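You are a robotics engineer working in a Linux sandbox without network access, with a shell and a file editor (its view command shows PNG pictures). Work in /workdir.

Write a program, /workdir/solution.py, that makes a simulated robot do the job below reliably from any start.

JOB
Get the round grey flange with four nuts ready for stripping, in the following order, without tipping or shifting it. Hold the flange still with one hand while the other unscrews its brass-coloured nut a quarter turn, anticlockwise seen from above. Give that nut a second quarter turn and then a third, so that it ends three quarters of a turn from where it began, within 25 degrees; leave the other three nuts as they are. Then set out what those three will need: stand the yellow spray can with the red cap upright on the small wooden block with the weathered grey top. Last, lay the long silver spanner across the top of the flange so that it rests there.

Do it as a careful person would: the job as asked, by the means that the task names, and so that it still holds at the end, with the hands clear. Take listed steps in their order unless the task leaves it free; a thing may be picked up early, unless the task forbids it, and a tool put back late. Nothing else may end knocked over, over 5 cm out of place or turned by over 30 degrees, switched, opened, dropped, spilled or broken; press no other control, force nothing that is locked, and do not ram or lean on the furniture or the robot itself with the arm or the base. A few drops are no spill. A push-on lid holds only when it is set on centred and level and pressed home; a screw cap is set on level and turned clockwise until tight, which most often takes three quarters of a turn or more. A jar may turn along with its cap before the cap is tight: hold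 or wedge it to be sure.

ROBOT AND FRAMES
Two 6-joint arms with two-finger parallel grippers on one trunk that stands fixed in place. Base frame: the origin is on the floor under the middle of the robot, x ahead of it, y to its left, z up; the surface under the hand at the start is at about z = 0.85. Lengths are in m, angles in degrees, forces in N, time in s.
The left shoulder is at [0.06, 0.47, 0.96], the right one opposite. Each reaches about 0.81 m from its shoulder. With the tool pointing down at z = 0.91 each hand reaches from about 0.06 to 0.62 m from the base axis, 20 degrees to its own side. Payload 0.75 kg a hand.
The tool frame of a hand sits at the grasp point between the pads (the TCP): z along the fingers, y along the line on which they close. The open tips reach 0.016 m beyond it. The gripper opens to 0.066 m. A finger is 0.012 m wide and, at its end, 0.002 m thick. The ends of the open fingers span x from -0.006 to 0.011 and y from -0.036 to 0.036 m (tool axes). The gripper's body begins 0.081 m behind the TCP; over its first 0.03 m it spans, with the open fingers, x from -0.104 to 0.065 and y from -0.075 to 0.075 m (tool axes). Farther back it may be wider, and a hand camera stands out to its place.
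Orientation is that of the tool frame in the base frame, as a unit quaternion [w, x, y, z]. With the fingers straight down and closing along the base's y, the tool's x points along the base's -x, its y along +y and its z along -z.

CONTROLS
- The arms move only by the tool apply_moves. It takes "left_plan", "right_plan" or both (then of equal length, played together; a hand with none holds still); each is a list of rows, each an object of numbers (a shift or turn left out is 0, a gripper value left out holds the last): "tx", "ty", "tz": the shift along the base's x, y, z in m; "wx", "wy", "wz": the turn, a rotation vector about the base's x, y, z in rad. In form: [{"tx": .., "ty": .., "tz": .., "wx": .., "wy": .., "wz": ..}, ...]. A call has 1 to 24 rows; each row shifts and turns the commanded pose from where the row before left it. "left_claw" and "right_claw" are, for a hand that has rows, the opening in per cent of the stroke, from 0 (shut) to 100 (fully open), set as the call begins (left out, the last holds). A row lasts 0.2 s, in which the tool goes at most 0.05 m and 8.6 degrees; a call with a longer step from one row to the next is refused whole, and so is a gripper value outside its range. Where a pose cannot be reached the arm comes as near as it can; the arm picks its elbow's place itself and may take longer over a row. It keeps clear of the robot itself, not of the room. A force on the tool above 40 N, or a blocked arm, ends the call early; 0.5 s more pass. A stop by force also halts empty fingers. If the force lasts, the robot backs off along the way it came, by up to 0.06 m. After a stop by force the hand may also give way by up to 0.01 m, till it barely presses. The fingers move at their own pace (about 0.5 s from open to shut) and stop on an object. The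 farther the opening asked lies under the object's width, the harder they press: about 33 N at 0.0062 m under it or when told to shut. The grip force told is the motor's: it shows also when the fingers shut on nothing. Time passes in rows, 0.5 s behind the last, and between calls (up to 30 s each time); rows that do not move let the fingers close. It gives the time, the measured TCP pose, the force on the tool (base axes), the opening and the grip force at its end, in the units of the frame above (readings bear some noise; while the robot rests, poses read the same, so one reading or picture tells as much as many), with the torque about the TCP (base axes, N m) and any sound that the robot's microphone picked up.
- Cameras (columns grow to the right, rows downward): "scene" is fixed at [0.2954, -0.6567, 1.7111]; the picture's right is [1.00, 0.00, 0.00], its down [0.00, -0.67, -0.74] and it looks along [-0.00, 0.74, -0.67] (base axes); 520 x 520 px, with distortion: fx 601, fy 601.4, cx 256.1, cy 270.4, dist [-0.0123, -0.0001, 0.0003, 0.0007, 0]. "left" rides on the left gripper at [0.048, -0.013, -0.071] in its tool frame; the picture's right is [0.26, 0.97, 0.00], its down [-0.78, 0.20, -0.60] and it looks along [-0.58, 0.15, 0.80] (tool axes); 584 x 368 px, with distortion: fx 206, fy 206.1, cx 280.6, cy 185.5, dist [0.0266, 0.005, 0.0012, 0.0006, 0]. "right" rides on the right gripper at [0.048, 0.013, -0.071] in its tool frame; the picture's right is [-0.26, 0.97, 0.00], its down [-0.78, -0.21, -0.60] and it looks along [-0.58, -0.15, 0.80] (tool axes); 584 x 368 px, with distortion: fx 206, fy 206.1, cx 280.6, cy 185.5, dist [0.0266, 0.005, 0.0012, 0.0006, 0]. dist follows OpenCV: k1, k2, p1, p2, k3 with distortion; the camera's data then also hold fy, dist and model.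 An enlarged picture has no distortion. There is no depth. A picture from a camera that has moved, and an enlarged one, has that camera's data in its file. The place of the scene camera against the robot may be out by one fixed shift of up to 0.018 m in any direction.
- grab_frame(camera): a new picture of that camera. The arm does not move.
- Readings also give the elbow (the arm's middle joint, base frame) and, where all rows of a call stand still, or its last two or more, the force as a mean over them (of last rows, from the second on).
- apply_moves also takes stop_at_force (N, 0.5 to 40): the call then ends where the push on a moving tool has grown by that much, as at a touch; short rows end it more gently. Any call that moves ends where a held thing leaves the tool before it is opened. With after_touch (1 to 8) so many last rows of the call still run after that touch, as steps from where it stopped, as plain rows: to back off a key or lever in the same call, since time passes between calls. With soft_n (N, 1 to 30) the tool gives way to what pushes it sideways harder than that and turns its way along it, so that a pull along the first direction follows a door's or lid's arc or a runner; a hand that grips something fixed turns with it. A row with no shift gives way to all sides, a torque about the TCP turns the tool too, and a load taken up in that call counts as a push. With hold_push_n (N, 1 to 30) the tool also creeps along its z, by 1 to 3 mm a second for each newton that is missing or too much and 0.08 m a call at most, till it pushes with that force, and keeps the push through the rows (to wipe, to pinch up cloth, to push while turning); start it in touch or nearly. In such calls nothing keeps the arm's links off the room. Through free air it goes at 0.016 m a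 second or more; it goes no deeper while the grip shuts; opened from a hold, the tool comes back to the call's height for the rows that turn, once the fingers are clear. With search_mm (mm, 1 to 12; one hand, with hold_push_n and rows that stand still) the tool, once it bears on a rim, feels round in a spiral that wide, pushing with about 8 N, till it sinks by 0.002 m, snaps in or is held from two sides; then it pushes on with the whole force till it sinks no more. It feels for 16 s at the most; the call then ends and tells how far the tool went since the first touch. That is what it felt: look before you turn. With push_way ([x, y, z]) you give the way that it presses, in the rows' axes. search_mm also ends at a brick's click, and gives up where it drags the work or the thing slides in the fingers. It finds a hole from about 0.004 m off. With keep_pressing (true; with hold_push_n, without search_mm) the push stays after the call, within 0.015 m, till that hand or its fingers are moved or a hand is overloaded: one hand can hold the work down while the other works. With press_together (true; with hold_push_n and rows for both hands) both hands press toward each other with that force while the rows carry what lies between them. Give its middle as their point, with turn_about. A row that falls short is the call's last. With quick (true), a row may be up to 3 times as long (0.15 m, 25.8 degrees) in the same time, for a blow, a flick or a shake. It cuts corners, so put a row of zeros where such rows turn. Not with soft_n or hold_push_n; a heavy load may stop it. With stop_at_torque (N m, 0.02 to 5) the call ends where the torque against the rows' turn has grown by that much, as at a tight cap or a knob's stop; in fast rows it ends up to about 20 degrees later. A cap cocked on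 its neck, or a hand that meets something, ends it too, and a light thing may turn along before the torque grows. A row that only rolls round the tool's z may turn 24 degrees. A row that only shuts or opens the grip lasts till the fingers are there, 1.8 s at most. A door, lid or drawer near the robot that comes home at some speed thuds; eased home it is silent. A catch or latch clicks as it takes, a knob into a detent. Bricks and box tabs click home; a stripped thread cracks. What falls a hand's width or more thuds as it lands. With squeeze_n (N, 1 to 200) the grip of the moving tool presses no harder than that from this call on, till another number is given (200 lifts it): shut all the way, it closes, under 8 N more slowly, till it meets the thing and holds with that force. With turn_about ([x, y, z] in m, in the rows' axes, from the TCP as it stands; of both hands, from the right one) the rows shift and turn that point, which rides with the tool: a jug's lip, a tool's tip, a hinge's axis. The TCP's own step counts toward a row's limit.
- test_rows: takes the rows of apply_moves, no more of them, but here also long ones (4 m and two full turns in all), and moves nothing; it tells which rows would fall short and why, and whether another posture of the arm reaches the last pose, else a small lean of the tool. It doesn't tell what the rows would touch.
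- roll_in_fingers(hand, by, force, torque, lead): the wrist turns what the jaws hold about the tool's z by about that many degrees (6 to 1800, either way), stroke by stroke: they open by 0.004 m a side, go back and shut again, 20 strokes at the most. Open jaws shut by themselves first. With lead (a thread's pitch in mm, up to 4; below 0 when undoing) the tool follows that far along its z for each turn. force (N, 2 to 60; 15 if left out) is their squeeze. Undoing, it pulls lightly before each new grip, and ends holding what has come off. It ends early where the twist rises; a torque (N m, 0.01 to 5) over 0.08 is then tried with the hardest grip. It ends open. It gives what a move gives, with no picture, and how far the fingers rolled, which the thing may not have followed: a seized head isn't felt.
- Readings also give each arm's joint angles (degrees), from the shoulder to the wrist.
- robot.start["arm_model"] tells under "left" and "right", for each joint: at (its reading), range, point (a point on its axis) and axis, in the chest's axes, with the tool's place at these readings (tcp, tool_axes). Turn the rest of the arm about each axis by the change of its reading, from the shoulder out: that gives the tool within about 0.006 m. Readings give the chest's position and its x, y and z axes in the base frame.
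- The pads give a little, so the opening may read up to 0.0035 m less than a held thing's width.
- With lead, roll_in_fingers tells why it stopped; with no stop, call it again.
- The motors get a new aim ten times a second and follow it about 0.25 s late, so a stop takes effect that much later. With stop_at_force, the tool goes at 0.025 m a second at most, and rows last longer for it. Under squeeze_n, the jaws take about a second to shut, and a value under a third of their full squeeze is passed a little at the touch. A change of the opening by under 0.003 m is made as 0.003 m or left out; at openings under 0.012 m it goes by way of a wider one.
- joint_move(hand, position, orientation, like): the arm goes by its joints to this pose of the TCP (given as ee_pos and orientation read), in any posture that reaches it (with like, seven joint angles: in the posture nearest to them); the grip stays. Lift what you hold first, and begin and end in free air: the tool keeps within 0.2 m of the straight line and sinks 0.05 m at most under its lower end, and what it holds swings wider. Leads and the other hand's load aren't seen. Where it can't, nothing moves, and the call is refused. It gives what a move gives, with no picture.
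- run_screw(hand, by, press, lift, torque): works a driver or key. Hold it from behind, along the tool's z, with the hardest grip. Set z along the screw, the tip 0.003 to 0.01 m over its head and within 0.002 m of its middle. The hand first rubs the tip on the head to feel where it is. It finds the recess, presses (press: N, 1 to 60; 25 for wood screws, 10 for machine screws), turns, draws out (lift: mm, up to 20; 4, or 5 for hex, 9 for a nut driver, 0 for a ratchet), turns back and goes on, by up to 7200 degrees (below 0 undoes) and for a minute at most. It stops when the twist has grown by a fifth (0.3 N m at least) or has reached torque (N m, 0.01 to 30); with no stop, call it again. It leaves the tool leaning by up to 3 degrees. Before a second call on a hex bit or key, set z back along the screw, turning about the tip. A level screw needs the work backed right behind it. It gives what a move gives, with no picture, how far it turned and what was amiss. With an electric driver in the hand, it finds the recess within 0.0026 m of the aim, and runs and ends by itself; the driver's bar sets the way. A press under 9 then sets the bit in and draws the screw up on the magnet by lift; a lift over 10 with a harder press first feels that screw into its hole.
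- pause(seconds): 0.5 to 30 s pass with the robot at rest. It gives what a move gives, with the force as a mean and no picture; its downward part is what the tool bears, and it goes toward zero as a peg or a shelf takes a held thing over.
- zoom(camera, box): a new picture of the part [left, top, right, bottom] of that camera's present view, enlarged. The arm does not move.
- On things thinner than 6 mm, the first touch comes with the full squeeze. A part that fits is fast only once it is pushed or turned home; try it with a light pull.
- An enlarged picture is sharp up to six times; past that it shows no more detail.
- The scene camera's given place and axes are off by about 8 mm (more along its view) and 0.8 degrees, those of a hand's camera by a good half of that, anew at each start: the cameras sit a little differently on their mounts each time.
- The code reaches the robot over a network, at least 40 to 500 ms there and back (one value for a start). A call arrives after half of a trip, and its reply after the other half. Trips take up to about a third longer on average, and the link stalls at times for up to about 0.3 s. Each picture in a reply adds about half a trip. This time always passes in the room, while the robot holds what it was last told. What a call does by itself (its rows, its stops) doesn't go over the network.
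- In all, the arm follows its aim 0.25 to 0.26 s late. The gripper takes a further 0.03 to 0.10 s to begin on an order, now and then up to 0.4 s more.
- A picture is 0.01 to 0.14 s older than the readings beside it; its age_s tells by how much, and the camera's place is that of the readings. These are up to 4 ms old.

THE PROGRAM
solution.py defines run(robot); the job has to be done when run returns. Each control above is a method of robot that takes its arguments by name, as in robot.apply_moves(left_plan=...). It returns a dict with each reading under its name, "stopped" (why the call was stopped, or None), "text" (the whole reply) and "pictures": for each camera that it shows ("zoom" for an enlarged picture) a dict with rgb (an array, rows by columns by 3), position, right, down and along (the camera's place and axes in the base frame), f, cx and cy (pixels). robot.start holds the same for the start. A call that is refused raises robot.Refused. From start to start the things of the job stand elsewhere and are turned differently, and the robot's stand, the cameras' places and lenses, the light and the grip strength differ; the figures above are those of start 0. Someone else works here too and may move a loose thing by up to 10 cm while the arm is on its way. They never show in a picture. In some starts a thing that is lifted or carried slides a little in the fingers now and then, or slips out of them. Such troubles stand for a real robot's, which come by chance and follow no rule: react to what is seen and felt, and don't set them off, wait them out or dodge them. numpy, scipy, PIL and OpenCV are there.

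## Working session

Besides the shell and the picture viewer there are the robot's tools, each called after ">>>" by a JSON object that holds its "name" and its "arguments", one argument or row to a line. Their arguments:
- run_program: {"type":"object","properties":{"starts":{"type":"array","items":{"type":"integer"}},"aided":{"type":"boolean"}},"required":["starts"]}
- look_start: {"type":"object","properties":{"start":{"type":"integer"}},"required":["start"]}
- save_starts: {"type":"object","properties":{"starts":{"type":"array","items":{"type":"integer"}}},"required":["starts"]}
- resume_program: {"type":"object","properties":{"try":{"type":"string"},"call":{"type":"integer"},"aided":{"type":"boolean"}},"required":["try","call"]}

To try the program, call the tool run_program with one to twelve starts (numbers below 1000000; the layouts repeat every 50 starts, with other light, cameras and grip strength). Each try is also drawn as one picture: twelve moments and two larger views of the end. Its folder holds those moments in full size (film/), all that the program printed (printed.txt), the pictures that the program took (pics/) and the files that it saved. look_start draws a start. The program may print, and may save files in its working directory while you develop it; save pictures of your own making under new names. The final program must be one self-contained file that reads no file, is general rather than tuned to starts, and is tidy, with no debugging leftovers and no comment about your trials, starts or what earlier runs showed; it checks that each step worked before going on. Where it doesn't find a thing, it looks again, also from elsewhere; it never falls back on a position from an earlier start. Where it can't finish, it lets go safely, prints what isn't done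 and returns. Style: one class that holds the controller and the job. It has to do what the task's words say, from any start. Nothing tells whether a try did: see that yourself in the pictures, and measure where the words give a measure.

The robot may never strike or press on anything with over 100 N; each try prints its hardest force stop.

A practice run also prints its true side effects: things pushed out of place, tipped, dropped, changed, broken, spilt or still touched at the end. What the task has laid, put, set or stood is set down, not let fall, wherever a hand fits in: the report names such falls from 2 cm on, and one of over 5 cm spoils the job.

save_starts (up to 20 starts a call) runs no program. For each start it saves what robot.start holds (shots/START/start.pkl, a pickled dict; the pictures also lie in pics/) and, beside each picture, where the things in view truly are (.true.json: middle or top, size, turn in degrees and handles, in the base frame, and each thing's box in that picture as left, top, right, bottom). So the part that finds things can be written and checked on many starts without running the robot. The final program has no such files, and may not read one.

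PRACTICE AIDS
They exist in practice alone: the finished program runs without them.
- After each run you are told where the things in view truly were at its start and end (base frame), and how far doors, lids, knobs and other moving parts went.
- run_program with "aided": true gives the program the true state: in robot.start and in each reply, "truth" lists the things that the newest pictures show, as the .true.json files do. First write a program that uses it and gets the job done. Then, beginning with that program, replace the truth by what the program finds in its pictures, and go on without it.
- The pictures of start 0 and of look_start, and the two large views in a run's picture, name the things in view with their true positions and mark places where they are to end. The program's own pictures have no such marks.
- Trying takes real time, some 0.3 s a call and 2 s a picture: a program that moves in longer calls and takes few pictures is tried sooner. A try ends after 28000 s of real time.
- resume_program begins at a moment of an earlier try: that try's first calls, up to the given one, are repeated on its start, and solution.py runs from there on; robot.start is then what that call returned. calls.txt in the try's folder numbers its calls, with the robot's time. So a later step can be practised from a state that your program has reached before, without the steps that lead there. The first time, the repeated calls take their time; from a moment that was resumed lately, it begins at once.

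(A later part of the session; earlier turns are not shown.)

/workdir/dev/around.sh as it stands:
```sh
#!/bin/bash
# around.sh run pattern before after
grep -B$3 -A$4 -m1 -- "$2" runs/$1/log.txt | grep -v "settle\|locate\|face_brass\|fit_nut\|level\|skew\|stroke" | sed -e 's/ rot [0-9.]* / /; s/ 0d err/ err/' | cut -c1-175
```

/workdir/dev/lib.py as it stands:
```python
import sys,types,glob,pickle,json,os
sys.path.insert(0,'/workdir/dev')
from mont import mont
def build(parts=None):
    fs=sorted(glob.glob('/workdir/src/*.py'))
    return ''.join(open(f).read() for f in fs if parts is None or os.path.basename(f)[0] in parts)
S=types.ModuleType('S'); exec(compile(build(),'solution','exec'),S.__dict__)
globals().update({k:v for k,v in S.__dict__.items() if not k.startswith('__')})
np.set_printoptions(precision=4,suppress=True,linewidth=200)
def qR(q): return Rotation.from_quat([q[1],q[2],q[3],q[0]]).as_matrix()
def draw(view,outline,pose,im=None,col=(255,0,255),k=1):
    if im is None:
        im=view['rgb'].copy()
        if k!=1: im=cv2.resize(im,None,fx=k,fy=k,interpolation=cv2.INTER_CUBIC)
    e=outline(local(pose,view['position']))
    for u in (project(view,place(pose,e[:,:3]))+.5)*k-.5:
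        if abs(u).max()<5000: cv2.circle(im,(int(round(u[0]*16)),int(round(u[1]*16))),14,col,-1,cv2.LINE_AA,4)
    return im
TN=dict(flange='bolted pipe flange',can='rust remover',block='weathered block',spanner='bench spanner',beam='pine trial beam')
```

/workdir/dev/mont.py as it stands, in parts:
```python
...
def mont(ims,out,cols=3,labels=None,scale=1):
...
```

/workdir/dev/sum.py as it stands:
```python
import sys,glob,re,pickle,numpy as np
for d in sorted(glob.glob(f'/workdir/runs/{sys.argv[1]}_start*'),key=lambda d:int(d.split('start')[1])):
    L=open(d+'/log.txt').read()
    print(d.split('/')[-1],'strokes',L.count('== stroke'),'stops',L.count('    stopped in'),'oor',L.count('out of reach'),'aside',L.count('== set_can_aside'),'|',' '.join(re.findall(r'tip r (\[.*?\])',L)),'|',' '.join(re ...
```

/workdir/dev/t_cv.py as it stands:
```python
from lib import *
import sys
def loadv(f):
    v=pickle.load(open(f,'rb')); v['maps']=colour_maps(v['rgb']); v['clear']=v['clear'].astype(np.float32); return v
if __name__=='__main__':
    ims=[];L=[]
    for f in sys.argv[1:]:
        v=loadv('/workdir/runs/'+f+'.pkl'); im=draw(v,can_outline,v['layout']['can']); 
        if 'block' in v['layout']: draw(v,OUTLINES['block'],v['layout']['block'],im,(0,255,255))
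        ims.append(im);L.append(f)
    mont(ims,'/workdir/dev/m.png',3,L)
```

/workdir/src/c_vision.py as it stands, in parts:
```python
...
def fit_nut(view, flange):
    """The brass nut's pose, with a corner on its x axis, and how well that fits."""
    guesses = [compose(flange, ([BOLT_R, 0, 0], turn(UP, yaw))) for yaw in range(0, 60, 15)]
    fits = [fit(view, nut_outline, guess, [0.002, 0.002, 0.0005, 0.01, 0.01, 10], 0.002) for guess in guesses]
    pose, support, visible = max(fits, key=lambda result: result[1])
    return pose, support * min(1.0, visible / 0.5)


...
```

>>> {"name": "run_program", "arguments": {
  "starts": [15,19,24,25,27,28,29,30],
  "aided": true
}}

```text
start 15: the program ran to its end; ended at 328 s after 195 calls; force stops 1, the hardest at 40 N; side effects: none; picture: runs/021_start15/film.png
truly, at the start (base frame, m): bolted pipe flange middle [0.578, 0.026, 0.867], turned 22.0 degrees; brass flange nut middle [0.528, 0.047, 0.896], turned to 1080.0 degrees (shut 0.0, open 1440.0); rust remover middle [0.391, -0.366, 0.967], turned -8.0 degrees; weathered block middle [0.324, -0.126, 0.87], turned 67.0 degrees; bench spanner middle [0.392, 0.238, 0.853], turned 99.0 degrees; nut collar middle [0.528, 0.047, 0.89], slid to 0.0053 (shut -0.001, open 0.009); outer nail middle [0.59, -0.18, 0.93], slid to 0.0 (shut 0.0, open 0.03); inner nail middle [0.59, -0.25, 0.93], slid to 0.0 (shut 0.0, open 0.03); zinc flange nut middle [0.557, -0.024, 0.891], turned to -0.0 degrees (shut 0.0, open 1440.0); nut collar middle [0.557, -0.024, 0.885], slid to -0.0 (shut -0.001, open 0.009); rusty flange nut middle [0.599, 0.076, 0.891], turned to -0.0 degrees (shut 0.0, open 1440.0); nut collar middle [0.599, 0.076, 0.885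], slid to -0.0 (shut -0.001, open 0.009); black screw middle [0.59, -0.34, 0.902], slid to 0.029 (shut 0.0, open 0.029); pine trial beam middle [0.59, -0.34, 0.885], turned 90.0 degrees; black flange nut middle [0.628, 0.005, 0.891], turned to -0.0 degrees (shut 0.0, open 1440.0); second brass screw middle [0.59, -0.42, 0.931], slid to 0.0 (shut 0.0, open 0.029)
truly, at the end (base frame, m): bolted pipe flange middle [0.577, 0.027, 0.867], turned 23.0 degrees; brass flange nut middle [0.527, 0.048, 0.898], turned to 1355.7 degrees (shut 0.0, open 1440.0); rust remover middle [0.332, -0.121, 1.008], turned 22.0 degrees; weathered block middle [0.324, -0.126, 0.87], turned 67.0 degrees; bench spanner middle [0.586, 0.014, 0.887], turned 113.0 degrees; impact wrench socket middle [0.618, -0.772, 1.087], turned to 0.0 degrees (shut 0.0, open 360.0); second brass screw middle [0.59, -0.42, 0.931], slid to 0.0 (shut 0.0, open 0.029); cable splice middle [0.56, 0.42, 0.857], turned 90.0 degrees; trigger middle [0.691, -0.666, 1.029], slid to -0.0 (shut 0.0, open 0.008); bracket with rivet middle [0.58, 0.24, 0.885], turned 90.0 degrees
truly, parts that move: brass flange nut turns from 0 (shut) to 1440 (open) degrees: 1080 at the start, 1080 to 1355.7 on the way, 1355.7 at the end; nut collar slides from -1 (shut) to 9 (open) mm: 5.3 at the start, -0 to 6.6 on the way, -0 at the end; outer nail slides from 0 (shut) to 30 (open) mm: 0 at the start, 0 to 0 on the way, 0 at the end; inner nail slides from 0 (shut) to 30 (open) mm: 0 at the start, 0 to 0 on the way, 0 at the end; zinc flange nut turns from 0 (shut) to 1440 (open) degrees: -0 at the start, -0 to -0 on the way, -0 at the end; rusty flange nut turns from 0 (shut) to 1440 (open) degrees: -0 at the start, -0 to -0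 on the way, -0 at the end; black screw slides from 0 (shut) to 29 (open) mm: 29 at the start, 29 to 29 on the way, 29 at the end; black flange nut turns from 0 (shut) to 1440 (open) degrees: -0 at the start, -0 to -0 on the way, -0 at the end
Done: the nut is turned by 273 degrees, the can and the spanner are set out.

start 19: the program ran to its end; ended at 399 s after 213 calls; force stops 2, the hardest at 40 N; side effects: none; picture: runs/021_start19/film.png
truly, at the start (base frame, m): bolted pipe flange middle [0.513, 0.204, 0.867], turned -86.0 degrees; brass flange nut middle [0.548, 0.245, 0.896], turned to 1080.0 degrees (shut 0.0, open 1440.0); rust remover middle [0.442, -0.244, 0.967], turned 17.0 degrees; weathered block middle [0.304, -0.18, 0.87], turned -136.0 degrees; bench spanner middle [0.315, 0.252, 0.853], turned -79.0 degrees; black flange nut middle [0.477, 0.164, 0.891], turned to -0.0 degrees (shut 0.0, open 1440.0); nut collar middle [0.477, 0.164, 0.885], slid to -0.0 (shut -0.001, open 0.009); zinc flange nut middle [0.472, 0.24, 0.891], turned to -0.0 degrees (shut 0.0, open 1440.0); nut collar middle [0.472, 0.24, 0.885], slid to -0.0 (shut -0.001, open 0.009); outer nail middle [0.54, -0.03, 0.93], slid to 0.0 (shut 0.0, open 0.03); inner nail middle [0.54, -0.1, 0.93], slid to 0.0 (shut 0.0, open 0.03); rusty flange nut middle [0.554, 0.169, 0.891], turned to -0.0 degrees (shut 0.0, open 1440.0); nut collar middle [0.554, 0.169, 0.885], slid to -0.0 (shut -0.001, open 0.009); pine trial beam middle [0.54, -0.19, 0.885], turned 90.0 degrees; second brass screw middle [0.54, -0.27, 0.931], slid to 0.0 (shut 0.0, open 0.029); bracket with rivet middle [0.53, 0.39, 0.885], turned 90.0 degrees
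truly, at the end (base frame, m): bolted pipe flange middle [0.513, 0.204, 0.867], turned -87.0 degrees; brass flange nut middle [0.549, 0.245, 0.898], turned to 1345.5 degrees (shut 0.0, open 1440.0); rust remover middle [0.305, -0.178, 1.008], turned 37.0 degrees; weathered block middle [0.304, -0.18, 0.87], turned -136.0 degrees; bench spanner middle [0.528, 0.203, 0.887], turned 0.0 degrees; impact wrench socket middle [0.569, -0.622, 1.087], turned to 0.0 degrees (shut 0.0, open 360.0); zinc flange nut middle [0.473, 0.24, 0.891], turned to -0.0 degrees (shut 0.0, open 1440.0); nut collar middle [0.473, 0.24, 0.885], slid to -0.0 (shut -0.001, open 0.009); impact driver chuck middle [0.606, -0.731, 1.087], turned to 0.0 degrees (shut 0.0, open 360.0); trigger middle [0.642, -0.515, 1.029], slid to -0.0 (shut 0.0, open 0.008); trigger middle [0.642, -0.624, 1.029], slid to -0.0 (shut 0.0, open 0.008); bracket with rivet middle [0.53, 0.39, 0.885], turned 90.0 degrees; black flange nut middle [0.477, 0.164, 0.891], turned to -0.0 degrees (shut 0.0, open 1440.0); nut collar middle [0.549, 0.245, 0.892], slid to 0.0065 (shut -0.001, open 0.009); nut collar middle [0.477, 0.164, 0.885], slid to -0.0 (shut -0.001, open 0.009); impact wrench middle [0.666, -0.625, 1.019], turned 178.0 degrees
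truly, parts that move: brass flange nut turns from 0 (shut) to 1440 (open) degrees: 1080 at the start, 1080 to 1345.5 on the way, 1345.5 at the end; black flange nut turns from 0 (shut) to 1440 (open) degrees: -0 at the start, -0 to -0 on the way, -0 at the end; nut collar slides from -1 (shut) to 9 (open) mm: -0 at the start, -0 to 6.5 on the way, -0 at the end; zinc flange nut turns from 0 (shut) to 1440 (open) degrees: -0 at the start, -0 to -0 on the way, -0 at the end; outer nail slides from 0 (shut) to 30 (open) mm: 0 at the start, 0 to 0 on the way, 0 at the end; inner nail slides from 0 (shut) to 30 (open) mm: 0 at the start, 0 to 0 on the way, 0 at the end; rusty flange nut turns from 0 (shut) to 1440 (open) degrees: -0 at the start, -0 to -0 on the way, -0 at the end; second brass screw slides from 0 (shut) to 29 (open) mm: 0 at the start, 0 to 0 on the way, 0 at the end
Trouble: the can is not between the fingers.
Done: the nut is turned by 268 degrees, the can and the spanner are set out.

start 24: the program ran to its end; ended at 389 s after 189 calls; force stops 0; side effects: none; picture: runs/021_start24/film.png
truly, at the start (base frame, m): bolted pipe flange middle [0.404, 0.142, 0.867], turned -63.0 degrees; brass flange nut middle [0.421, 0.193, 0.896], turned to 1080.0 degrees (shut 0.0, open 1440.0); rust remover middle [0.37, -0.336, 0.967], turned -165.0 degrees; weathered block middle [0.271, -0.069, 0.87], turned -127.0 degrees; bench spanner middle [0.241, 0.299, 0.853], turned 91.0 degrees; zinc flange nut middle [0.353, 0.159, 0.891], turned to -0.0 degrees (shut 0.0, open 1440.0); nut collar middle [0.353, 0.159, 0.885], slid to -0.0 (shut -0.001, open 0.009); black flange nut middle [0.387, 0.091, 0.891], turned to -0.0 degrees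 (shut 0.0, open 1440.0); nut collar middle [0.421, 0.193, 0.89], slid to 0.0053 (shut -0.001, open 0.009); nut collar middle [0.387, 0.091, 0.885], slid to -0.0 (shut -0.001, open 0.009); rusty flange nut middle [0.455, 0.125, 0.891], turned to -0.0 degrees (shut 0.0, open 1440.0); nut collar middle [0.455, 0.125, 0.885], slid to -0.0 (shut -0.001, open 0.009); inner nail middle [0.54, -0.1, 0.93], slid to 0.0 (shut 0.0, open 0.03); outer nail middle [0.54, -0.03, 0.93], slid to 0.0 (shut 0.0, open 0.03); pine trial beam middle [0.54, -0.19, 0.885], turned 90.0 degrees; second brass screw middle [0.54, -0.27, 0.931], slid to 0.0 (shut 0.0, open 0.029)
truly, at the end (base frame, m): bolted pipe flange middle [0.404, 0.143, 0.867], turned -62.0 degrees; brass flange nut middle [0.42, 0.194, 0.898], turned to 1349.4 degrees (shut 0.0, open 1440.0); rust remover middle [0.27, -0.069, 1.008], turned -126.0 degrees; weathered block middle [0.271, -0.069, 0.87], turned -127.0 degrees; bench spanner middle [0.412, 0.147, 0.887], turned -152.0 degrees; impact wrench socket middle [0.568, -0.622, 1.087], turned to 0.0 degrees (shut 0.0, open 360.0); nut collar middle [0.42, 0.194, 0.892], slid to 0.0066 (shut -0.001, open 0.009); impact driver chuck middle [0.606, -0.732, 1.087], turned to 0.0 degrees (shut 0.0, open 360.0); zinc flange nut middle [0.352, 0.159, 0.891], turned to -0.0 degrees (shut 0.0, open 1440.0); nut collar middle [0.352, 0.159, 0.885], slid to -0.0 (shut -0.001, open 0.009); trigger middle [0.641, -0.624, 1.029], slid to -0.0 (shut 0.0, open 0.008); bracket with rivet middle [0.53, 0.39, 0.885], turned 90.0 degrees; impact wrench middle [0.666, -0.625, 1.019], turned 178.0 degrees; first brass screw middle [0.54, -0.35, 0.931], slid to 0.0 (shut 0.0, open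 0.029); cordless drill chuck middle [0.586, -0.838, 1.087], turned to 0.0 degrees (shut 0.0, open 360.0); rusty flange nut middle [0.455, 0.127, 0.891], turned to -0.0 degrees (shut 0.0, open 1440.0)
truly, parts that move: brass flange nut turns from 0 (shut) to 1440 (open) degrees: 1080 at the start, 1079.6 to 1349.4 on the way, 1349.4 at the end; zinc flange nut turns from 0 (shut) to 1440 (open) degrees: -0 at the start, -0 to -0 on the way, -0 at the end; nut collar slides from -1 (shut) to 9 (open) mm: -0 at the start, -0 to 6.6 on the way, -0 at the end; black flange nut turns from 0 (shut) to 1440 (open) degrees: -0 at the start, -0 to -0 on the way, -0 at the end; rusty flange nut turns from 0 (shut) to 1440 (open) degrees: -0 at the start, -0 to -0 on the way, -0 at the end; inner nail slides from 0 (shut) to 30 (open) mm: 0 at the start, 0 to 0 on the way, 0 at the end; outer nail slides from 0 (shut) to 30 (open) mm: 0 at the start, 0 to 0 on the way, 0 at the end; second brass screw slides from 0 (shut) to 29 (open) mm: 0 at the start, 0 to 0 on the way, 0 at the end
Done: the nut is turned by 270 degrees, the can and the spanner are set out.

start 25: the program ran to its end; ended at 453 s after 250 calls; force stops 0; side effects: none; picture: runs/021_start25/film.png
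truly, at the start (base frame, m): bolted pipe flange middle [0.496, 0.142, 0.867], turned -164.0 degrees; brass flange nut middle [0.543, 0.116, 0.896], turned to 1080.0 degrees (shut 0.0, open 1440.0); rust remover middle [0.439, -0.124, 0.967], turned -28.0 degrees; weathered block middle [0.258, -0.067, 0.87], turned -150.0 degrees; bench spanner middle [0.315, 0.176, 0.853], turned -84.0 degrees; black flange nut middle [0.449, 0.168, 0.891], turned to -0.0 degrees (shut 0.0, open 1440.0); nut collar middle [0.449, 0.168, 0.885], slid to -0.0 (shut -0.001, open 0.009); rusty flange nut middle [0.47, 0.095, 0.891], turned to -0.0 degrees (shut 0.0, open 1440.0); nut collar middle [0.47, 0.095, 0.885], slid to -0.0 (shut -0.001, open 0.009); inner nail middle [0.54, -0.1, 0.93], slid to 0.0 (shut 0.0, open 0.03); zinc flange nut middle [0.522, 0.189, 0.891], turned to -0.0 degrees (shut 0.0, open 1440.0); nut collar middle [0.522, 0.189, 0.885], slid to -0.0 (shut -0.001, open 0.009); outer nail middle [0.54, -0.03, 0.93], slid to 0.0 (shut 0.0, open 0.03); nut collar middle [0.543, 0.116, 0.89], slid to 0.0053 (shut -0.001, open 0.009); black screw middle [0.54, -0.19, 0.902], slid to 0.029 (shut 0.0, open 0.029); pine trial beam middle [0.54, -0.19, 0.885], turned 90.0 degrees
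truly, at the end (base frame, m): bolted pipe flange middle [0.496, 0.143, 0.867], turned -163.0 degrees; brass flange nut middle [0.544, 0.118, 0.898], turned to 1348.0 degrees (shut 0.0, open 1440.0); rust remover middle [0.257, -0.066, 1.008], turned -8.0 degrees; weathered block middle [0.258, -0.067, 0.87], turned -150.0 degrees; bench spanner middle [0.505, 0.147, 0.887], turned 17.0 degrees; impact wrench socket middle [0.568, -0.622, 1.087], turned to 0.0 degrees (shut 0.0, open 360.0); impact driver chuck middle [0.606, -0.732, 1.087], turned to 0.0 degrees (shut 0.0, open 360.0); trigger middle [0.641, -0.624, 1.029], slid to -0.0 (shut 0.0, open 0.008); black flange nut middle [0.448, 0.168, 0.891], turned to -0.0 degrees (shut 0.0, open 1440.0); nut collar middle [0.448, 0.168, 0.885], slid to -0.0 (shut -0.001, open 0.009); bracket with rivet middle [0.53, 0.39, 0.885], turned 90.0 degrees; impact wrench middle [0.666, -0.625, 1.019], turned 178.0 degrees; first brass screw middle [0.54, -0.35, 0.931], slid to 0.0 (shut 0.0, open 0.029); cordless drill chuck middle [0.586, -0.838, 1.087], turned to 0.0 degrees (shut 0.0, open 360.0); trigger middle [0.641, -0.734, 1.029], slid to -0.0 (shut 0.0, open 0.008); zinc flange nut middle [0.521, 0.191, 0.891], turned to -0.0 degrees (shut 0.0, open 1440.0)
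truly, parts that move: brass flange nut turns from 0 (shut) to 1440 (open) degrees: 1080 at the start, 1078.9 to 1348 on the way, 1348 at the end; black flange nut turns from 0 (shut) to 1440 (open) degrees: -0 at the start, -0 to -0 on the way, -0 at the end; nut collar slides from -1 (shut) to 9 (open) mm: -0 at the start, -0 to 6.6 on the way, -0 at the end; rusty flange nut turns from 0 (shut) to 1440 (open) degrees: -0 at the start, -0 to -0 on the way, -0 at the end; inner nail slides from 0 (shut) to 30 (open) mm: 0 at the start, 0 to 0 on the way, 0 at the end; zinc flange nut turns from 0 (shut) to 1440 (open) degrees: -0 at the start, -0 to -0 on the way, -0 at the end; outer nail slides from 0 (shut) to 30 (open) mm: 0 at the start, 0 to 0 on the way, 0 at the end; black screw slides from 0 (shut) to 29 (open) mm: 29 at the start, 29 to 29 on the way, 29 at the end
Trouble: the brass nut does not show clearly.
Done: the nut is turned by 270 degrees, the can and the spanner are set out.

start 27: the program ran to its end; ended at 338 s after 219 calls; force stops 0; side effects: none; picture: runs/021_start27/film.png
truly, at the start (base frame, m): bolted pipe flange middle [0.463, 0.129, 0.867], turned 176.0 degrees; brass flange nut middle [0.499, 0.088, 0.896], turned to 1080.0 degrees (shut 0.0, open 1440.0); rust remover middle [0.365, -0.137, 0.967], turned 8.0 degrees; weathered block middle [0.265, -0.029, 0.87], turned -95.0 degrees; bench spanner middle [0.347, 0.417, 0.853], turned -105.0 degrees; black flange nut middle [0.427, 0.17, 0.891], turned to -0.0 degrees (shut 0.0, open 1440.0); nut collar middle [0.427, 0.17, 0.885], slid to -0.0 (shut -0.001, open 0.009); rusty flange nut middle [0.422, 0.093, 0.891], turned to -0.0 degrees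 (shut 0.0, open 1440.0); zinc flange nut middle [0.504, 0.165, 0.891], turned to -0.0 degrees (shut 0.0, open 1440.0); impact wrench socket middle [0.568, -0.622, 1.087], turned to 0.0 degrees (shut 0.0, open 360.0); first brass screw middle [0.54, -0.35, 0.931], slid to 0.0 (shut 0.0, open 0.029); trigger middle [0.641, -0.516, 1.029], slid to -0.0 (shut 0.0, open 0.008); second brass screw middle [0.54, -0.27, 0.931], slid to 0.0 (shut 0.0, open 0.029); outer nail middle [0.54, -0.03, 0.93], slid to 0.0 (shut 0.0, open 0.03); trigger middle [0.641, -0.624, 1.029], slid to -0.0 (shut 0.0, open 0.008); bracket with rivet middle [0.53, 0.39, 0.885], turned 90.0 degrees
truly, at the end (base frame, m): bolted pipe flange middle [0.463, 0.129, 0.867], turned 176.0 degrees; brass flange nut middle [0.499, 0.089, 0.898], turned to 1351.0 degrees (shut 0.0, open 1440.0); rust remover middle [0.269, -0.028, 1.007], turned 26.0 degrees; weathered block middle [0.265, -0.029, 0.87], turned -95.0 degrees; bench spanner middle [0.47, 0.129, 0.887], turned 176.0 degrees; impact wrench socket middle [0.568, -0.622, 1.087], turned to 0.0 degrees (shut 0.0, open 360.0); impact driver chuck middle [0.606, -0.732, 1.087], turned to 0.0 degrees (shut 0.0, open 360.0); trigger middle [0.641, -0.516, 1.029], slid to -0.0 (shut 0.0, open 0.008); trigger middle [0.641, -0.624, 1.029], slid to -0.0 (shut 0.0, open 0.008); black flange nut middle [0.427, 0.17, 0.891], turned to -0.0 degrees (shut 0.0, open 1440.0); nut collar middle [0.427, 0.17, 0.885], slid to -0.0 (shut -0.001, open 0.009); bracket with rivet middle [0.53, 0.39, 0.885], turned 90.0 degrees; impact wrench middle [0.666, -0.625, 1.019], turned 178.0 degrees; cordless drill chuck middle [0.586, -0.838, 1.087], turned to 0.0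 degrees (shut 0.0, open 360.0); first brass screw middle [0.54, -0.35, 0.931], slid to 0.0 (shut 0.0, open 0.029); trigger middle [0.641, -0.734, 1.029], slid to -0.0 (shut 0.0, open 0.008)
truly, parts that move: brass flange nut turns from 0 (shut) to 1440 (open) degrees: 1080 at the start, 1079.9 to 1351 on the way, 1351 at the end; black flange nut turns from 0 (shut) to 1440 (open) degrees: -0 at the start, -0 to -0 on the way, -0 at the end; nut collar slides from -1 (shut) to 9 (open) mm: -0 at the start, -0 to 6.6 on the way, -0 at the end; rusty flange nut turns from 0 (shut) to 1440 (open) degrees: -0 at the start, -0 to -0 on the way, -0 at the end; zinc flange nut turns from 0 (shut) to 1440 (open) degrees: -0 at the start, -0 to -0 on the way, -0 at the end; impact wrench socket turns from 0 (shut) to 360 (open) degrees: 0 at the start, 0 to 0 on the way, 0 at the end; first brass screw slides from 0 (shut) to 29 (open) mm: 0 at the start, 0 to 0 on the way, 0 at the end; trigger slides from 0 (shut) to 8 (open) mm: -0 at the start, -0 to -0 on the way, -0 at the end
Done: the nut is turned by 271 degrees, the can and the spanner are set out.

start 28: the program ran to its end; ended at 327 s after 185 calls; force stops 0; side effects: none; picture: runs/021_start28/film.png
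truly, at the start (base frame, m): bolted pipe flange middle [0.535, 0.136, 0.867], turned -54.0 degrees; brass flange nut middle [0.543, 0.189, 0.896], turned to 1080.0 degrees (shut 0.0, open 1440.0); rust remover middle [0.387, -0.365, 0.967], turned 46.0 degrees; weathered block middle [0.35, -0.012, 0.87], turned -73.0 degrees; bench spanner middle [0.359, 0.41, 0.853], turned -34.0 degrees; zinc flange nut middle [0.482, 0.144, 0.891], turned to -0.0 degrees (shut 0.0, open 1440.0); nut collar middle [0.482, 0.144, 0.885], slid to -0.0 (shut -0.001, open 0.009); black flange nut middle [0.527, 0.083, 0.891], turned to -0.0 degrees (shut 0.0, open 1440.0); outer nail middle [0.59, -0.08, 0.93], slid to 0.0 (shut 0.0, open 0.03); inner nail middle [0.59, -0.15, 0.93], slid to 0.0 (shut 0.0, open 0.03); rusty flange nut middle [0.588, 0.128, 0.891], turned to -0.0 degrees (shut 0.0, open 1440.0); bracket with rivet middle [0.58, 0.34, 0.885], turned 90.0 degrees; pine trial beam middle [0.59, -0.24, 0.885], turned 90.0 degrees; second brass screw middle [0.59, -0.32, 0.931], slid to 0.0 (shut 0.0, open 0.029)
truly, at the end (base frame, m): bolted pipe flange middle [0.535, 0.137, 0.867], turned -53.0 degrees; brass flange nut middle [0.543, 0.19, 0.898], turned to 1349.2 degrees (shut 0.0, open 1440.0); rust remover middle [0.352, -0.012, 1.008], turned 88.0 degrees; weathered block middle [0.35, -0.012, 0.87], turned -73.0 degrees; bench spanner middle [0.537, 0.131, 0.887], turned -52.0 degrees; impact wrench socket middle [0.618, -0.672, 1.087], turned to 0.0 degrees (shut 0.0, open 360.0); first brass screw middle [0.59, -0.4, 0.931], slid to 0.0 (shut 0.0, open 0.029); zinc flange nut middle [0.481, 0.144, 0.891], turned to -0.0 degrees (shut 0.0, open 1440.0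); trigger middle [0.691, -0.566, 1.029], slid to -0.0 (shut 0.0, open 0.008); nut collar middle [0.481, 0.144, 0.885], slid to -0.0 (shut -0.001, open 0.009); nut collar middle [0.543, 0.19, 0.892], slid to 0.0066 (shut -0.001, open 0.009); bracket with rivet middle [0.58, 0.34, 0.885], turned 90.0 degrees; impact driver chuck middle [0.656, -0.782, 1.087], turned to 0.0 degrees (shut 0.0, open 360.0); trigger middle [0.691, -0.674, 1.029], slid to -0.0 (shut 0.0, open 0.008); cable splice middle [0.56, 0.52, 0.857], turned 90.0 degrees; second brass screw middle [0.59, -0.32, 0.931], slid to 0.0 (shut 0.0, open 0.029)
truly, parts that move: brass flange nut turns from 0 (shut) to 1440 (open) degrees: 1080 at the start, 1079.8 to 1349.2 on the way, 1349.2 at the end; zinc flange nut turns from 0 (shut) to 1440 (open) degrees: -0 at the start, -0 to -0 on the way, -0 at the end; nut collar slides from -1 (shut) to 9 (open) mm: -0 at the start, -0 to 6.6 on the way, 6.6 at the end; black flange nut turns from 0 (shut) to 1440 (open) degrees: -0 at the start, -0 to -0 on the way, -0 at the end; outer nail slides from 0 (shut) to 30 (open) mm: 0 at the start, 0 to 0 on the way, 0 at the end; inner nail slides from 0 (shut) to 30 (open) mm: 0 at the start, 0 to 0 on the way, 0 at the end; rusty flange nut turns from 0 (shut) to 1440 (open) degrees: -0 at the start, -0 to -0 on the way, -0 at the end; second brass screw slides from 0 (shut) to 29 (open) mm: 0 at the start, 0 to 0 on the way, 0 at the end
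Done: the nut is turned by 272 degrees, the can and the spanner are set out.

start 29: the program ran to its end; ended at 569 s after 275 calls; force stops 12, the hardest at 40 N; side effects: none; picture: runs/021_start29/film.png
truly, at the start (base frame, m): bolted pipe flange middle [0.56, 0.141, 0.867], turned 123.0 degrees; brass flange nut middle [0.549, 0.088, 0.896], turned to 1080.0 degrees (shut 0.0, open 1440.0); rust remover middle [0.364, -0.336, 0.967], turned 75.0 degrees; weathered block middle [0.299, -0.132, 0.87], turned -67.0 degrees; bench spanner middle [0.321, 0.298, 0.853], turned -99.0 degrees; rusty flange nut middle [0.507, 0.152, 0.891], turned to -0.0 degrees (shut 0.0, open 1440.0); nut collar middle [0.507, 0.152, 0.885], slid to -0.0 (shut -0.001, open 0.009); inner nail middle [0.54, -0.1, 0.93], slid to 0.0 (shut 0.0, open 0.03); nut collar middle [0.549, 0.088, 0.89], slid to 0.0053 (shut -0.001, open 0.009); outer nail middle [0.54, -0.03, 0.93], slid to 0.0 (shut 0.0, open 0.03); black flange nut middle [0.571, 0.194, 0.891], turned to -0.0 degrees (shut 0.0, open 1440.0); nut collar middle [0.571, 0.194, 0.885], slid to -0.0 (shut -0.001, open 0.009); black screw middle [0.54, -0.19, 0.902], slid to 0.029 (shut 0.0, open 0.029); second brass screw middle [0.54, -0.27, 0.931], slid to 0.0 (shut 0.0, open 0.029); pine trial beam middle [0.54, -0.19, 0.885], turned 90.0 degrees; zinc flange nut middle [0.613, 0.13, 0.891], turned to -0.0 degrees (shut 0.0, open 1440.0)
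truly, at the end (base frame, m): bolted pipe flange middle [0.561, 0.141, 0.867], turned 123.0 degrees; brass flange nut middle [0.55, 0.088, 0.898], turned to 1347.3 degrees (shut 0.0, open 1440.0); rust remover middle [0.304, -0.129, 1.007], turned 107.0 degrees; weathered block middle [0.299, -0.132, 0.87], turned -67.0 degrees; bench spanner middle [0.564, 0.142, 0.887], turned -59.0 degrees; impact wrench socket middle [0.568, -0.622, 1.087], turned to 0.0 degrees (shut 0.0, open 360.0); impact driver chuck middle [0.606, -0.732, 1.087], turned to 0.0 degrees (shut 0.0, open 360.0); trigger middle [0.641, -0.624, 1.029], slid to -0.0 (shut 0.0, open 0.008); bracket with rivet middle [0.53, 0.39, 0.885], turned 90.0 degrees; impact wrench middle [0.666, -0.625, 1.019], turned 178.0 degrees; first brass screw middle [0.54, -0.35, 0.931], slid to 0.0 (shut 0.0, open 0.029); cordless riveter middle [0.65, -0.515, 1.012], turned -179.0 degrees; trigger middle [0.641, -0.734, 1.029], slid to -0.0 (shut 0.0, open 0.008); cordless drill chuck middle [0.586, -0.838, 1.087], turned to 0.0 degrees (shut 0.0, open 360.0); direction switch middle [0.662, -0.741, 1.051], slid to 0.006 (shut -0.006, open 0.006); rusty flange nut middle [0.508, 0.152, 0.891], turned to -0.0 degrees (shut 0.0, open 1440.0)
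truly, parts that move: brass flange nut turns from 0 (shut) to 1440 (open) degrees: 1080 at the start, 1079.7 to 1347.3 on the way, 1347.3 at the end; rusty flange nut turns from 0 (shut) to 1440 (open) degrees: -0 at the start, -0 to -0 on the way, -0 at the end; nut collar slides from -1 (shut) to 9 (open) mm: -0 at the start, -0 to 6.5 on the way, -0 at the end; inner nail slides from 0 (shut) to 30 (open) mm: 0 at the start, 0 to 0 on the way, 0 at the end; outer nail slides from 0 (shut) to 30 (open) mm: 0 at the start, 0 to 0 on the way, 0 at the end; black flange nut turns from 0 (shut) to 1440 (open) degrees: -0 at the start, -0 to -0 on the way, -0 at the end; black screw slides from 0 (shut) to 29 (open) mm: 29 at the start, 29 to 29 on the way, 29 at the end; second brass screw slides from 0 (shut) to 29 (open) mm: 0 at the start, 0 to 0 on the way, 0 at the end
Trouble: the right hand has lost its hold.
Done: the nut is turned by 270 degrees, the can and the spanner are set out.

start 30: the program ran to its end; ended at 374 s after 210 calls; force stops 0; side effects: none; picture: runs/021_start30/film.png
truly, at the start (base frame, m): bolted pipe flange middle [0.569, 0.101, 0.867], turned -30.0 degrees; brass flange nut middle [0.555, 0.153, 0.896], turned to 1080.0 degrees (shut 0.0, open 1440.0); rust remover middle [0.418, -0.313, 0.967], turned -143.0 degrees; weathered block middle [0.301, -0.048, 0.87], turned -66.0 degrees; bench spanner middle [0.371, 0.393, 0.853], turned -62.0 degrees; zinc flange nut middle [0.517, 0.087, 0.891], turned to -0.0 degrees (shut 0.0, open 1440.0); nut collar middle [0.517, 0.087, 0.885], slid to -0.0 (shut -0.001, open 0.009); nut collar middle [0.555, 0.153, 0.89], slid to 0.0053 (shut -0.001, open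 0.009); outer nail middle [0.59, -0.08, 0.93], slid to 0.0 (shut 0.0, open 0.03); inner nail middle [0.59, -0.15, 0.93], slid to 0.0 (shut 0.0, open 0.03); black flange nut middle [0.583, 0.049, 0.891], turned to -0.0 degrees (shut 0.0, open 1440.0); nut collar middle [0.583, 0.049, 0.885], slid to -0.0 (shut -0.001, open 0.009); rusty flange nut middle [0.621, 0.115, 0.891], turned to -0.0 degrees (shut 0.0, open 1440.0); nut collar middle [0.621, 0.115, 0.885], slid to -0.0 (shut -0.001, open 0.009); pine trial beam middle [0.59, -0.24, 0.885], turned 90.0 degrees; bracket with rivet middle [0.58, 0.34, 0.885], turned 90.0 degrees
truly, at the end (base frame, m): bolted pipe flange middle [0.569, 0.101, 0.867], turned -30.0 degrees; brass flange nut middle [0.555, 0.153, 0.898], turned to 1349.2 degrees (shut 0.0, open 1440.0); rust remover middle [0.304, -0.044, 1.008], turned -108.0 degrees; weathered block middle [0.301, -0.048, 0.87], turned -66.0 degrees; bench spanner middle [0.576, 0.097, 0.887], turned -29.0 degrees; impact wrench socket middle [0.618, -0.672, 1.087], turned to 0.0 degrees (shut 0.0, open 360.0); first brass screw middle [0.59, -0.4, 0.931], slid to 0.0 (shut 0.0, open 0.029); trigger middle [0.691, -0.566, 1.029], slid to -0.0 (shut 0.0, open 0.008); bracket with rivet middle [0.58, 0.34, 0.885], turned 90.0 degrees; impact driver chuck middle [0.656, -0.782, 1.087], turned to 0.0 degrees (shut 0.0, open 360.0); trigger middle [0.691, -0.674, 1.029], slid to -0.0 (shut 0.0, open 0.008); cable splice middle [0.56, 0.52, 0.857], turned 90.0 degrees; nut collar middle [0.555, 0.153, 0.892], slid to 0.0066 (shut -0.001, open 0.009)
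truly, parts that move: brass flange nut turns from 0 (shut) to 1440 (open) degrees: 1080 at the start, 1080 to 1349.3 on the way, 1349.2 at the end; zinc flange nut turns from 0 (shut) to 1440 (open) degrees: -0 at the start, -0 to -0 on the way, -0 at the end; nut collar slides from -1 (shut) to 9 (open) mm: -0 at the start, -0 to 6.6 on the way, 6.6 at the end; outer nail slides from 0 (shut) to 30 (open) mm: 0 at the start, 0 to 0 on the way, 0 at the end; inner nail slides from 0 (shut) to 30 (open) mm: 0 at the start, 0 to 0 on the way, 0 at the end; black flange nut turns from 0 (shut) to 1440 (open) degrees: -0 at the start, -0 to -0 on the way, -0 at the end; rusty flange nut turns from 0 (shut) to 1440 (open) degrees: -0 at the start, -0 to -0 on the way, -0 at the end; impact wrench socket turns from 0 (shut) to 360 (open) degrees: 0 at the start, 0 to 0 on the way, 0 at the end
Done: the nut is turned by 272 degrees, the can and the spanner are set out.
```

```bash
cd /workdir; python3 dev/sum.py 021; dev/around.sh 021_start19 "not between" 10 0 | cut -c1-140; echo; dev/around.sh 021_start25 "not show clearly" 22 0 | cut -c1-150; grep -B3 "not show clearly" runs/021_start25/log.txt | cut -c1-150
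```

```text
021_start15 strokes 10 stops 1 oor 0 aside 0 | [55.3 2.7] | -0.0 0
021_start19 strokes 11 stops 3 oor 0 aside 0 | [56.4 1.0] | -2.1 0
021_start24 strokes 9 stops 0 oor 0 aside 0 | [53.1 2.7] | -0.5 0
021_start25 strokes 13 stops 0 oor 1 aside 0 | [58.1 2.1] [60.6 2.1] | -1.2 0
021_start27 strokes 10 stops 0 oor 0 aside 0 | [62.4 2.3] | 0.8 0
021_start28 strokes 9 stops 0 oor 0 aside 0 | [55.8 2.2] | -1.3 0
021_start29 strokes 12 stops 12 oor 1 aside 0 | [59.2 -1.1] [60.7 -2.0] | -1.1 0
021_start30 strokes 12 stops 0 oor 0 aside 0 | [55.7 2.6] | -1.6 0
#149 t262 R5 [441.0 -243.3 1074.4] cmd [24.3 15.0 -32.0] err [-0.0 -0.9 -3.0] F [-2 -2 6] gap 66.1 0N o [1160.5] -1 
#150 t263 R2 [440.9 -243.1 1066.8] cmd [0.0 0.9 -9.3] err [-0.1 -0.7 1.7] F [1 -0 8] gap 66.1 0N o [1160.5] -0 
#151 t264 R1 right_claw=0.0 [441.7 -242.7 1066.5] cmd [0.0 0.0 0.0] err [0.8 0.4 -0.3] F [-0 -3 6] gap 54.8 21N o [1160.5] 0 
== carry_can
#152 t267 R8 [442.8 -241.1 1125.8] cmd [0.0 0.0 80.2] 1d err [1.1 1.6 -20.9] F [0 1 -0] gap 0.0 14N o [1160.5] -0 stopped in row 7 (right ha
    stopped in row 7 (right hand): the held thing left the tool; the commanded pose is now the measured one
== let_go
#153 t268 R1 right_claw=100.0 [443.4 -241.5 1125.8] cmd [0.0 0.0 0.0] err [0.6 -0.4 0.0] F [5 2 6] gap 66.1 0N o [1160.5] -1 
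#154 t271 R9 [401.8 -266.3 1188.6] cmd [-45.5 -27.6 72.5] err [3.9 2.8 -9.7] F [0 1 -10] gap 66.1 0N o [1160.5] 0 
!!! Trouble: the can is not between the fingers.

  = turned 254.2 truth 259.1 nut in tool [-3.5 -0.1 5.0]
#133 t189 L3 [544.7 121.1 903.3] cmd [2.1 1.5 2.3] 7d err [-0.3 1.5 -2.1] F [-21 15 -4] gap 33.9 0N o [897.6] 12 
#134 t190 L1 left_claw=0.0 [544.1 118.9 904.0] cmd [0.0 0.0 0.0] err [-0.6 -2.2 0.7] F [-23 15 0] gap 19.9 27N o [897.6] 11 
#135 t192 L4 [544.1 119.0 903.8] cmd [0.0 0.0 0.0] 16d err [0.0 0.1 -0.2] F [9 -8 5] gap 19.9 27N o [897.5] 12 
#136 t193 L1 left_claw=51.5 [544.9 119.7 903.9] cmd [0.0 0.0 0.0] err [0.8 0.7 0.1] F [-6 3 -0] gap 33.9 0N o [897.6] 10 
  v137_left
  = turned 269.0 truth 268.0 nut in tool [-0.6 -0.8 5.6]
#138 t194 L4 [538.4 125.7 910.0] cmd [-5.7 5.0 31.0] err [-0.8 1.0 -24.9] F [1 -0 -10] gap 34.3 0N o [897.6] 11 
#139 t196 L4 [539.6 125.0 938.9] cmd [0.8 -1.0 24.9] err [0.4 0.3 4.0] F [-4 3 -8] gap 33.9 0N o [897.6] 11 
#140 t198 L9 [537.3 125.1 1018.8] cmd [-6.1 0.4 63.5] 22d err [3.8 -0.3 16.4] F [10 -7 4] gap 33.9 0N o [897.6] 10 
  v141_left
  > best_fit (flange, 2) -> ([498.4 143.4 847.8] yaw 0.0 tilt 0.1)
  v142_left
!!! Trouble: the brass nut does not show clearly.
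  > fit_nut () -> (([544.8 118.9 847.9] yaw -25.0 tilt 0.1), 0.476)
  > level (left, -28.9) -> ([498.5 144.3 850.0] yaw -28.9 tilt 0.0)
     skew [-3.4 -1.9 -1.6] rise [4.9]
!!! Trouble: the brass nut does not show clearly.
```

```bash
cd /workdir; grep -n "plan_hold\|hold miss\|Trouble\|== press\|== withdraw\|passed its limit at.*N (" runs/021_start29/log.txt | cut -c1-170; dev/around.sh 021_start29 "lost its hold" 42 0 | grep -v "^    stopped" | cut -c1-150
```

```text
50:  > plan_hold () -> (0.5502, ([37.0 -60.9 47.4] yaw -118.5 tilt 114.7), 0, [-15.6636  -6.1483], -44.29, [-36.9105   0.0612 -23.3272  24.747   45.584  -11.2767 -15.6636
71:== press_flange
74:  = hold miss [1.3 1.7 -1.0] tip r [59.2 -1.1] slack [26.8]
108:#40 t102 L7 [549.7 97.8 912.6] cmd [0.0 0.0 0.0] 33d err [0.0 0.0 0.1] rot 28.5 F [-19 12 -4] gap 20.5 33N o [894.8] 0 stopped in row 3 (left hand): the force on the 
109:    stopped in row 3 (left hand): the force on the tool passed its limit at 40 N (the readings are from after the stop); the commanded pose is now the measured one
116:== press_flange
136:#55 t123 L11 [545.7 105.4 941.8] cmd [-0.4 1.2 -12.3] 60d err [-0.3 -0.6 -0.9] rot 43.4 F [10 -6 4] gap 33.8 0N o [893.8] -1 stopped in row 5 (left hand): the force o
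137:    stopped in row 5 (left hand): the force on the tool passed its limit at 40 N (the readings are from after the stop); the commanded pose is now the measured one
138:#56 t125 L8 [545.0 104.9 924.0] cmd [0.3 0.6 -1.4] 43d err [-1.0 -1.1 -16.4] rot 22.4 F [19 -12 5] gap 33.8 0N o [893.8] -0 stopped in row 6 (left hand): the force on
139:    stopped in row 6 (left hand): the force on the tool passed its limit at 40 N (the readings are from after the stop); the commanded pose is now the measured one
140:#57 t127 L5 [544.2 104.9 911.9] cmd [1.0 1.1 4.9] 22d err [-1.8 -1.1 -17.0] rot 3.6 F [-3 1 -1] gap 33.8 0N o [893.8] -0 stopped in row 5 (left hand): the force on th
141:    stopped in row 5 (left hand): the force on the tool passed its limit at 40 N (the readings are from after the stop); the commanded pose is now the measured one
163:== press_flange
191:#83 t161 L11 [546.2 104.8 929.0] cmd [-2.4 -0.1 -15.5] 62d err [0.2 -1.5 -15.4] rot 29.5 F [-4 3 -2] gap 33.8 0N o [894.0] -0 stopped in row 7 (left hand): the force 
192:    stopped in row 7 (left hand): the force on the tool passed its limit at 40 N (the readings are from after the stop); the commanded pose is now the measured one
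193:#84 t163 L6 [544.7 105.7 915.6] cmd [-0.2 1.5 3.4] 30d err [-1.3 -0.6 -16.8] rot 11.9 F [-22 14 -6] gap 33.8 0N o [894.0] -0 stopped in row 5 (left hand): the force o
194:    stopped in row 5 (left hand): the force on the tool passed its limit at 40 N (the readings are from after the stop); the commanded pose is now the measured one
195:#85 t165 L3 [545.4 104.3 912.2] cmd [1.3 0.6 14.9] 12d err [-0.6 -2.0 -18.3] rot 2.1 F [7 -4 3] gap 33.8 0N o [894.0] -0 stopped in row 3 (left hand): the force on th
196:    stopped in row 3 (left hand): the force on the tool passed its limit at 40 N (the readings are from after the stop); the commanded pose is now the measured one
219:== press_flange
227:!!! Trouble: the right hand has lost its hold.
228:== withdraw
231:#103 t192 L24 [533.2 127.2 997.5] cmd [-234.6 263.2 161.3] 18d err [228.9 -253.9 -166.1] rot 17.1 F [-29 18 -10] gap 34.1 0N o [894.1] -1 stopped in row 3 (left hand)
232:    stopped in row 3 (left hand): the force on the tool passed its limit at 40 N (the readings are from after the stop); the commanded pose is now the measured one
284:  > plan_hold () -> (0.7147, ([40.6 -59.7 47.8] yaw 20.9 tilt 115.7), 0, [-18.0057  -4.9175], -145.1, [ -27.7456    0.061   -14.9762   25.6762  -40.1512 -111.9742  -1
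295:  > plan_hold () -> (0.6196, ([40.3 -59.6 47.8] yaw 20.9 tilt 115.6), 0, [-17.9865  -4.8178], -145.4, [ -28.3338    0.0607  -15.6386   25.6467  -40.2786 -111.8762  -1
306:== press_flange
309:  = hold miss [-0.0 3.6 -1.4] tip r [60.7 -2.0] slack [53.4]
362:#162 t348 L10 [550.3 109.5 922.2] cmd [0.7 -1.6 -15.5] 57d err [0.8 2.1 -23.1] rot 3.7 F [16 -11 5] gap 33.8 0N o [896.9] -2 stopped in row 10 (left hand): the force 
363:    stopped in row 10 (left hand): the force on the tool passed its limit at 40 N (the readings are from after the stop); the commanded pose is now the measured one
386:== press_flange
407:#186 t382 L11 [550.2 108.2 931.5] cmd [-0.5 2.1 -5.0] 60d err [0.4 0.3 -9.9] rot 47.3 F [4 -1 1] gap 34.1 0N o [894.3] 0 stopped in row 4 (left hand): the force on th
408:    stopped in row 4 (left hand): the force on the tool passed its limit at 40 N (the readings are from after the stop); the commanded pose is now the measured one
409:#187 t384 L9 [549.4 107.4 916.8] cmd [-0.4 -0.3 3.0] 47d err [-0.4 -0.5 -17.7] rot 24.9 F [4 -2 1] gap 34.1 0N o [894.3] 0 stopped in row 6 (left hand): the force on 
410:    stopped in row 6 (left hand): the force on the tool passed its limit at 40 N (the readings are from after the stop); the commanded pose is now the measured one
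411:#188 t386 L5 [550.0 109.3 912.1] cmd [0.4 0.5 14.8] 25d err [0.2 1.4 -19.5] rot 12.1 F [-24 13 -6] gap 34.1 0N o [894.3] 1 stopped in row 4 (left hand): the force on 
412:    stopped in row 4 (left hand): the force on the tool passed its limit at 40 N (the readings are from after the stop); the commanded pose is now the measured one
433:== press_flange
453:== withdraw
507:== withdraw
514:== withdraw
588:== withdraw
  v080_left
  = turned 105.2 truth 105.7 nut in tool [1.4 -1.8 7.1]
#81 t158 L5 [546.6 107.9 919.0] cmd [-3.5 7.6 29.3] 1d err [-0.3 1.5 -22.0] F [-8 5 -8] gap 33.8 0N o [893.9] 11 
#82 t159 L4 [548.4 106.4 959.9] cmd [0.3 -1.5 22.0] err [1.5 0.0 18.9] F [-26 16 -7] gap 33.8 0N o [893.9] 11 
#83 t161 L11 [546.2 104.8 929.0] cmd [-2.4 -0.1 -15.5] 62d err [0.2 -1.5 -15.4] F [-4 3 -2] gap 33.8 0N o [894.0] -0 stopped in row 7 (left hand): the
#84 t163 L6 [544.7 105.7 915.6] cmd [-0.2 1.5 3.4] 30d err [-1.3 -0.6 -16.8] F [-22 14 -6] gap 33.8 0N o [894.0] -0 stopped in row 5 (left hand): the 
#85 t165 L3 [545.4 104.3 912.2] cmd [1.3 0.6 14.9] 12d err [-0.6 -2.0 -18.3] F [7 -4 3] gap 33.8 0N o [894.0] -0 stopped in row 3 (left hand): the for
#86 t166 L5 [543.7 106.9 922.0] cmd [0.6 2.0 28.2] 2d err [-2.3 0.6 -18.4] F [23 -15 0] gap 33.8 0N o [894.0] 0 
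  v087_left
  > best_fit (flange, 2) -> ([562.7 148.1 849.9] yaw -0.0 tilt 0.1)
  v088_left
  = turned 107.5 truth 105.7 nut in tool [-9.6 -1.3 19.9]
#89 t169 L3 [548.7 103.5 958.2] cmd [4.3 -2.4 10.7] 2d err [0.7 -1.0 25.5] F [-31 19 -8] gap 33.8 0N o [894.0] -1 
#90 t170 L2 [549.6 103.9 950.9] cmd [-0.7 1.0 -5.9] err [1.6 -0.6 -1.4] F [13 -8 7] gap 33.8 0N o [894.0] 0 
#91 t172 L3 [547.2 105.9 927.9] cmd [-1.6 0.6 -9.0] err [-0.8 1.4 -14.0] F [26 -16 4] gap 33.8 0N o [894.0] -1 
#92 t173 L3 [549.0 100.1 930.1] cmd [3.2 -7.4 -11.7] err [-1.4 1.6 13.9] F [-28 18 -3] gap 33.8 0N o [894.0] -0 
#93 t174 L3 [553.4 97.4 922.9] cmd [1.4 -1.6 -13.2] err [3.0 -1.1 6.0] F [6 -4 7] gap 33.8 0N o [894.0] 1 
#94 t176 L3 [551.2 98.8 909.0] cmd [-3.0 1.1 -8.5] err [0.8 0.3 -5.4] F [26 -16 12] gap 33.5 0N o [894.0] -0 
  v095_left
  = turned 105.5 truth 105.7 nut in tool [-1.2 -1.6 4.5]
== press_flange
#96 t180 R14 hold_push_n=6 keep_pressing=True [498.4 126.6 893.8] cmd [0.0 0.0 0.0] err [1.2 1.6 -0.2] F [-9 -16 12] gap 0.0 26N o [909.0] 9 
#97 t181 L1 left_claw=0.0 [550.0 97.7 908.5] cmd [0.0 0.0 0.0] err [-1.2 -1.2 -0.5] F [10 -7 6] gap 19.5 33N o [893.8] 11 
#98 t183 L7 [549.5 97.6 908.2] cmd [0.0 0.0 0.0] 33d err [-0.5 -0.1 -0.3] F [-18 11 1] gap 20.1 33N o [893.9] 11 
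#99 t185 L1 left_claw=51.5 [548.4 94.6 909.9] cmd [0.0 0.0 0.0] err [-1.1 -3.0 1.7] F [-10 5 0] gap 33.8 0N o [893.8] 12 
  v100_left
  = turned 140.7 truth 138.9 nut in tool [-1.7 2.5 4.5]
!!! Trouble: the right hand has lost its hold.
```

```bash
cd /workdir/dev; grep -h "fit_nut" ../runs/02[1]_*/log.txt ../runs/019_*/log.txt | sed 's/.*), //; s/)//' | sort -n | awk '{a[NR]=$1} END{for(i=1;i<=25;i++)printf "%s ",a[i]; print "| n",NR,"median",a[int(NR/2)]}'; grep "fit_nut\|  v.*left" ../runs/021_start25/log.txt | grep -B1 fit_nut | grep -v "^--" | paste - - | sed 's/> fit_nut.*), //' | tr '\n' ' '; cat > t_tmp.py <<'E'
from t_cv import *
ims=[];L=[]
for n in sys.argv[2:]:
    v=loadv(glob.glob(f'/workdir/runs/{sys.argv[1]}/v{int(n):03d}*')[0]); f=v['layout']['flange']
    p,s=fit_nut(v,f); ims.append(draw(v,nut_outline,p)); L.append(f'{n} {s:.2f}')
    ims.append(v['rgb']); L.append('')
mont(ims,'/workdir/dev/m.png',4,L,0.8)
E
python3 t_tmp.py 021_start25 142 137
```

```text
0.07898 0.2588 0.2837 0.288 0.3001 0.3603 0.3784 0.476 0.4936 0.5269 0.5849 0.5879 0.6088 0.6125 0.6186 0.6266 0.6727 0.6779 0.7387 0.7397 0.752 0.765 0.7774 0.7873 0.7917 | n 504 median 0.9162
  v000_left	  1)   1)	  v008_left   0.9087)	  v009_left   0.8685)	  v030_left   1)	  v034_left   0.9219)	  v038_left   0.9062)	  v042_left   0.9062)	  v046_left   0.8869)	  v051_left   0.9685)	  v055_left   0.924)	  v059_left   0.9063)	  v065_left   0.908)	  v069_left   0.8759)	  v074_left   0.9839)	  v079_left   0.9249)	  v083_left   0.9219)	  v088_left   0.894)	  v094_left   0.9688)	  v099_left   0.9234)	  v103_left   0.922)	  v108_left   0.9219)	  v113_left   0.9062)	  v118_left   0.8828)	  v123_left   0.9485)	  v128_left   0.9255)	  v132_left   0.9219)	  v137_left   0.9393)	  v142_left   1)   1)	  v161_left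   0.9566)	  v162_left   0.7991)	  v182_left   1)	  v184_left   1) 
```

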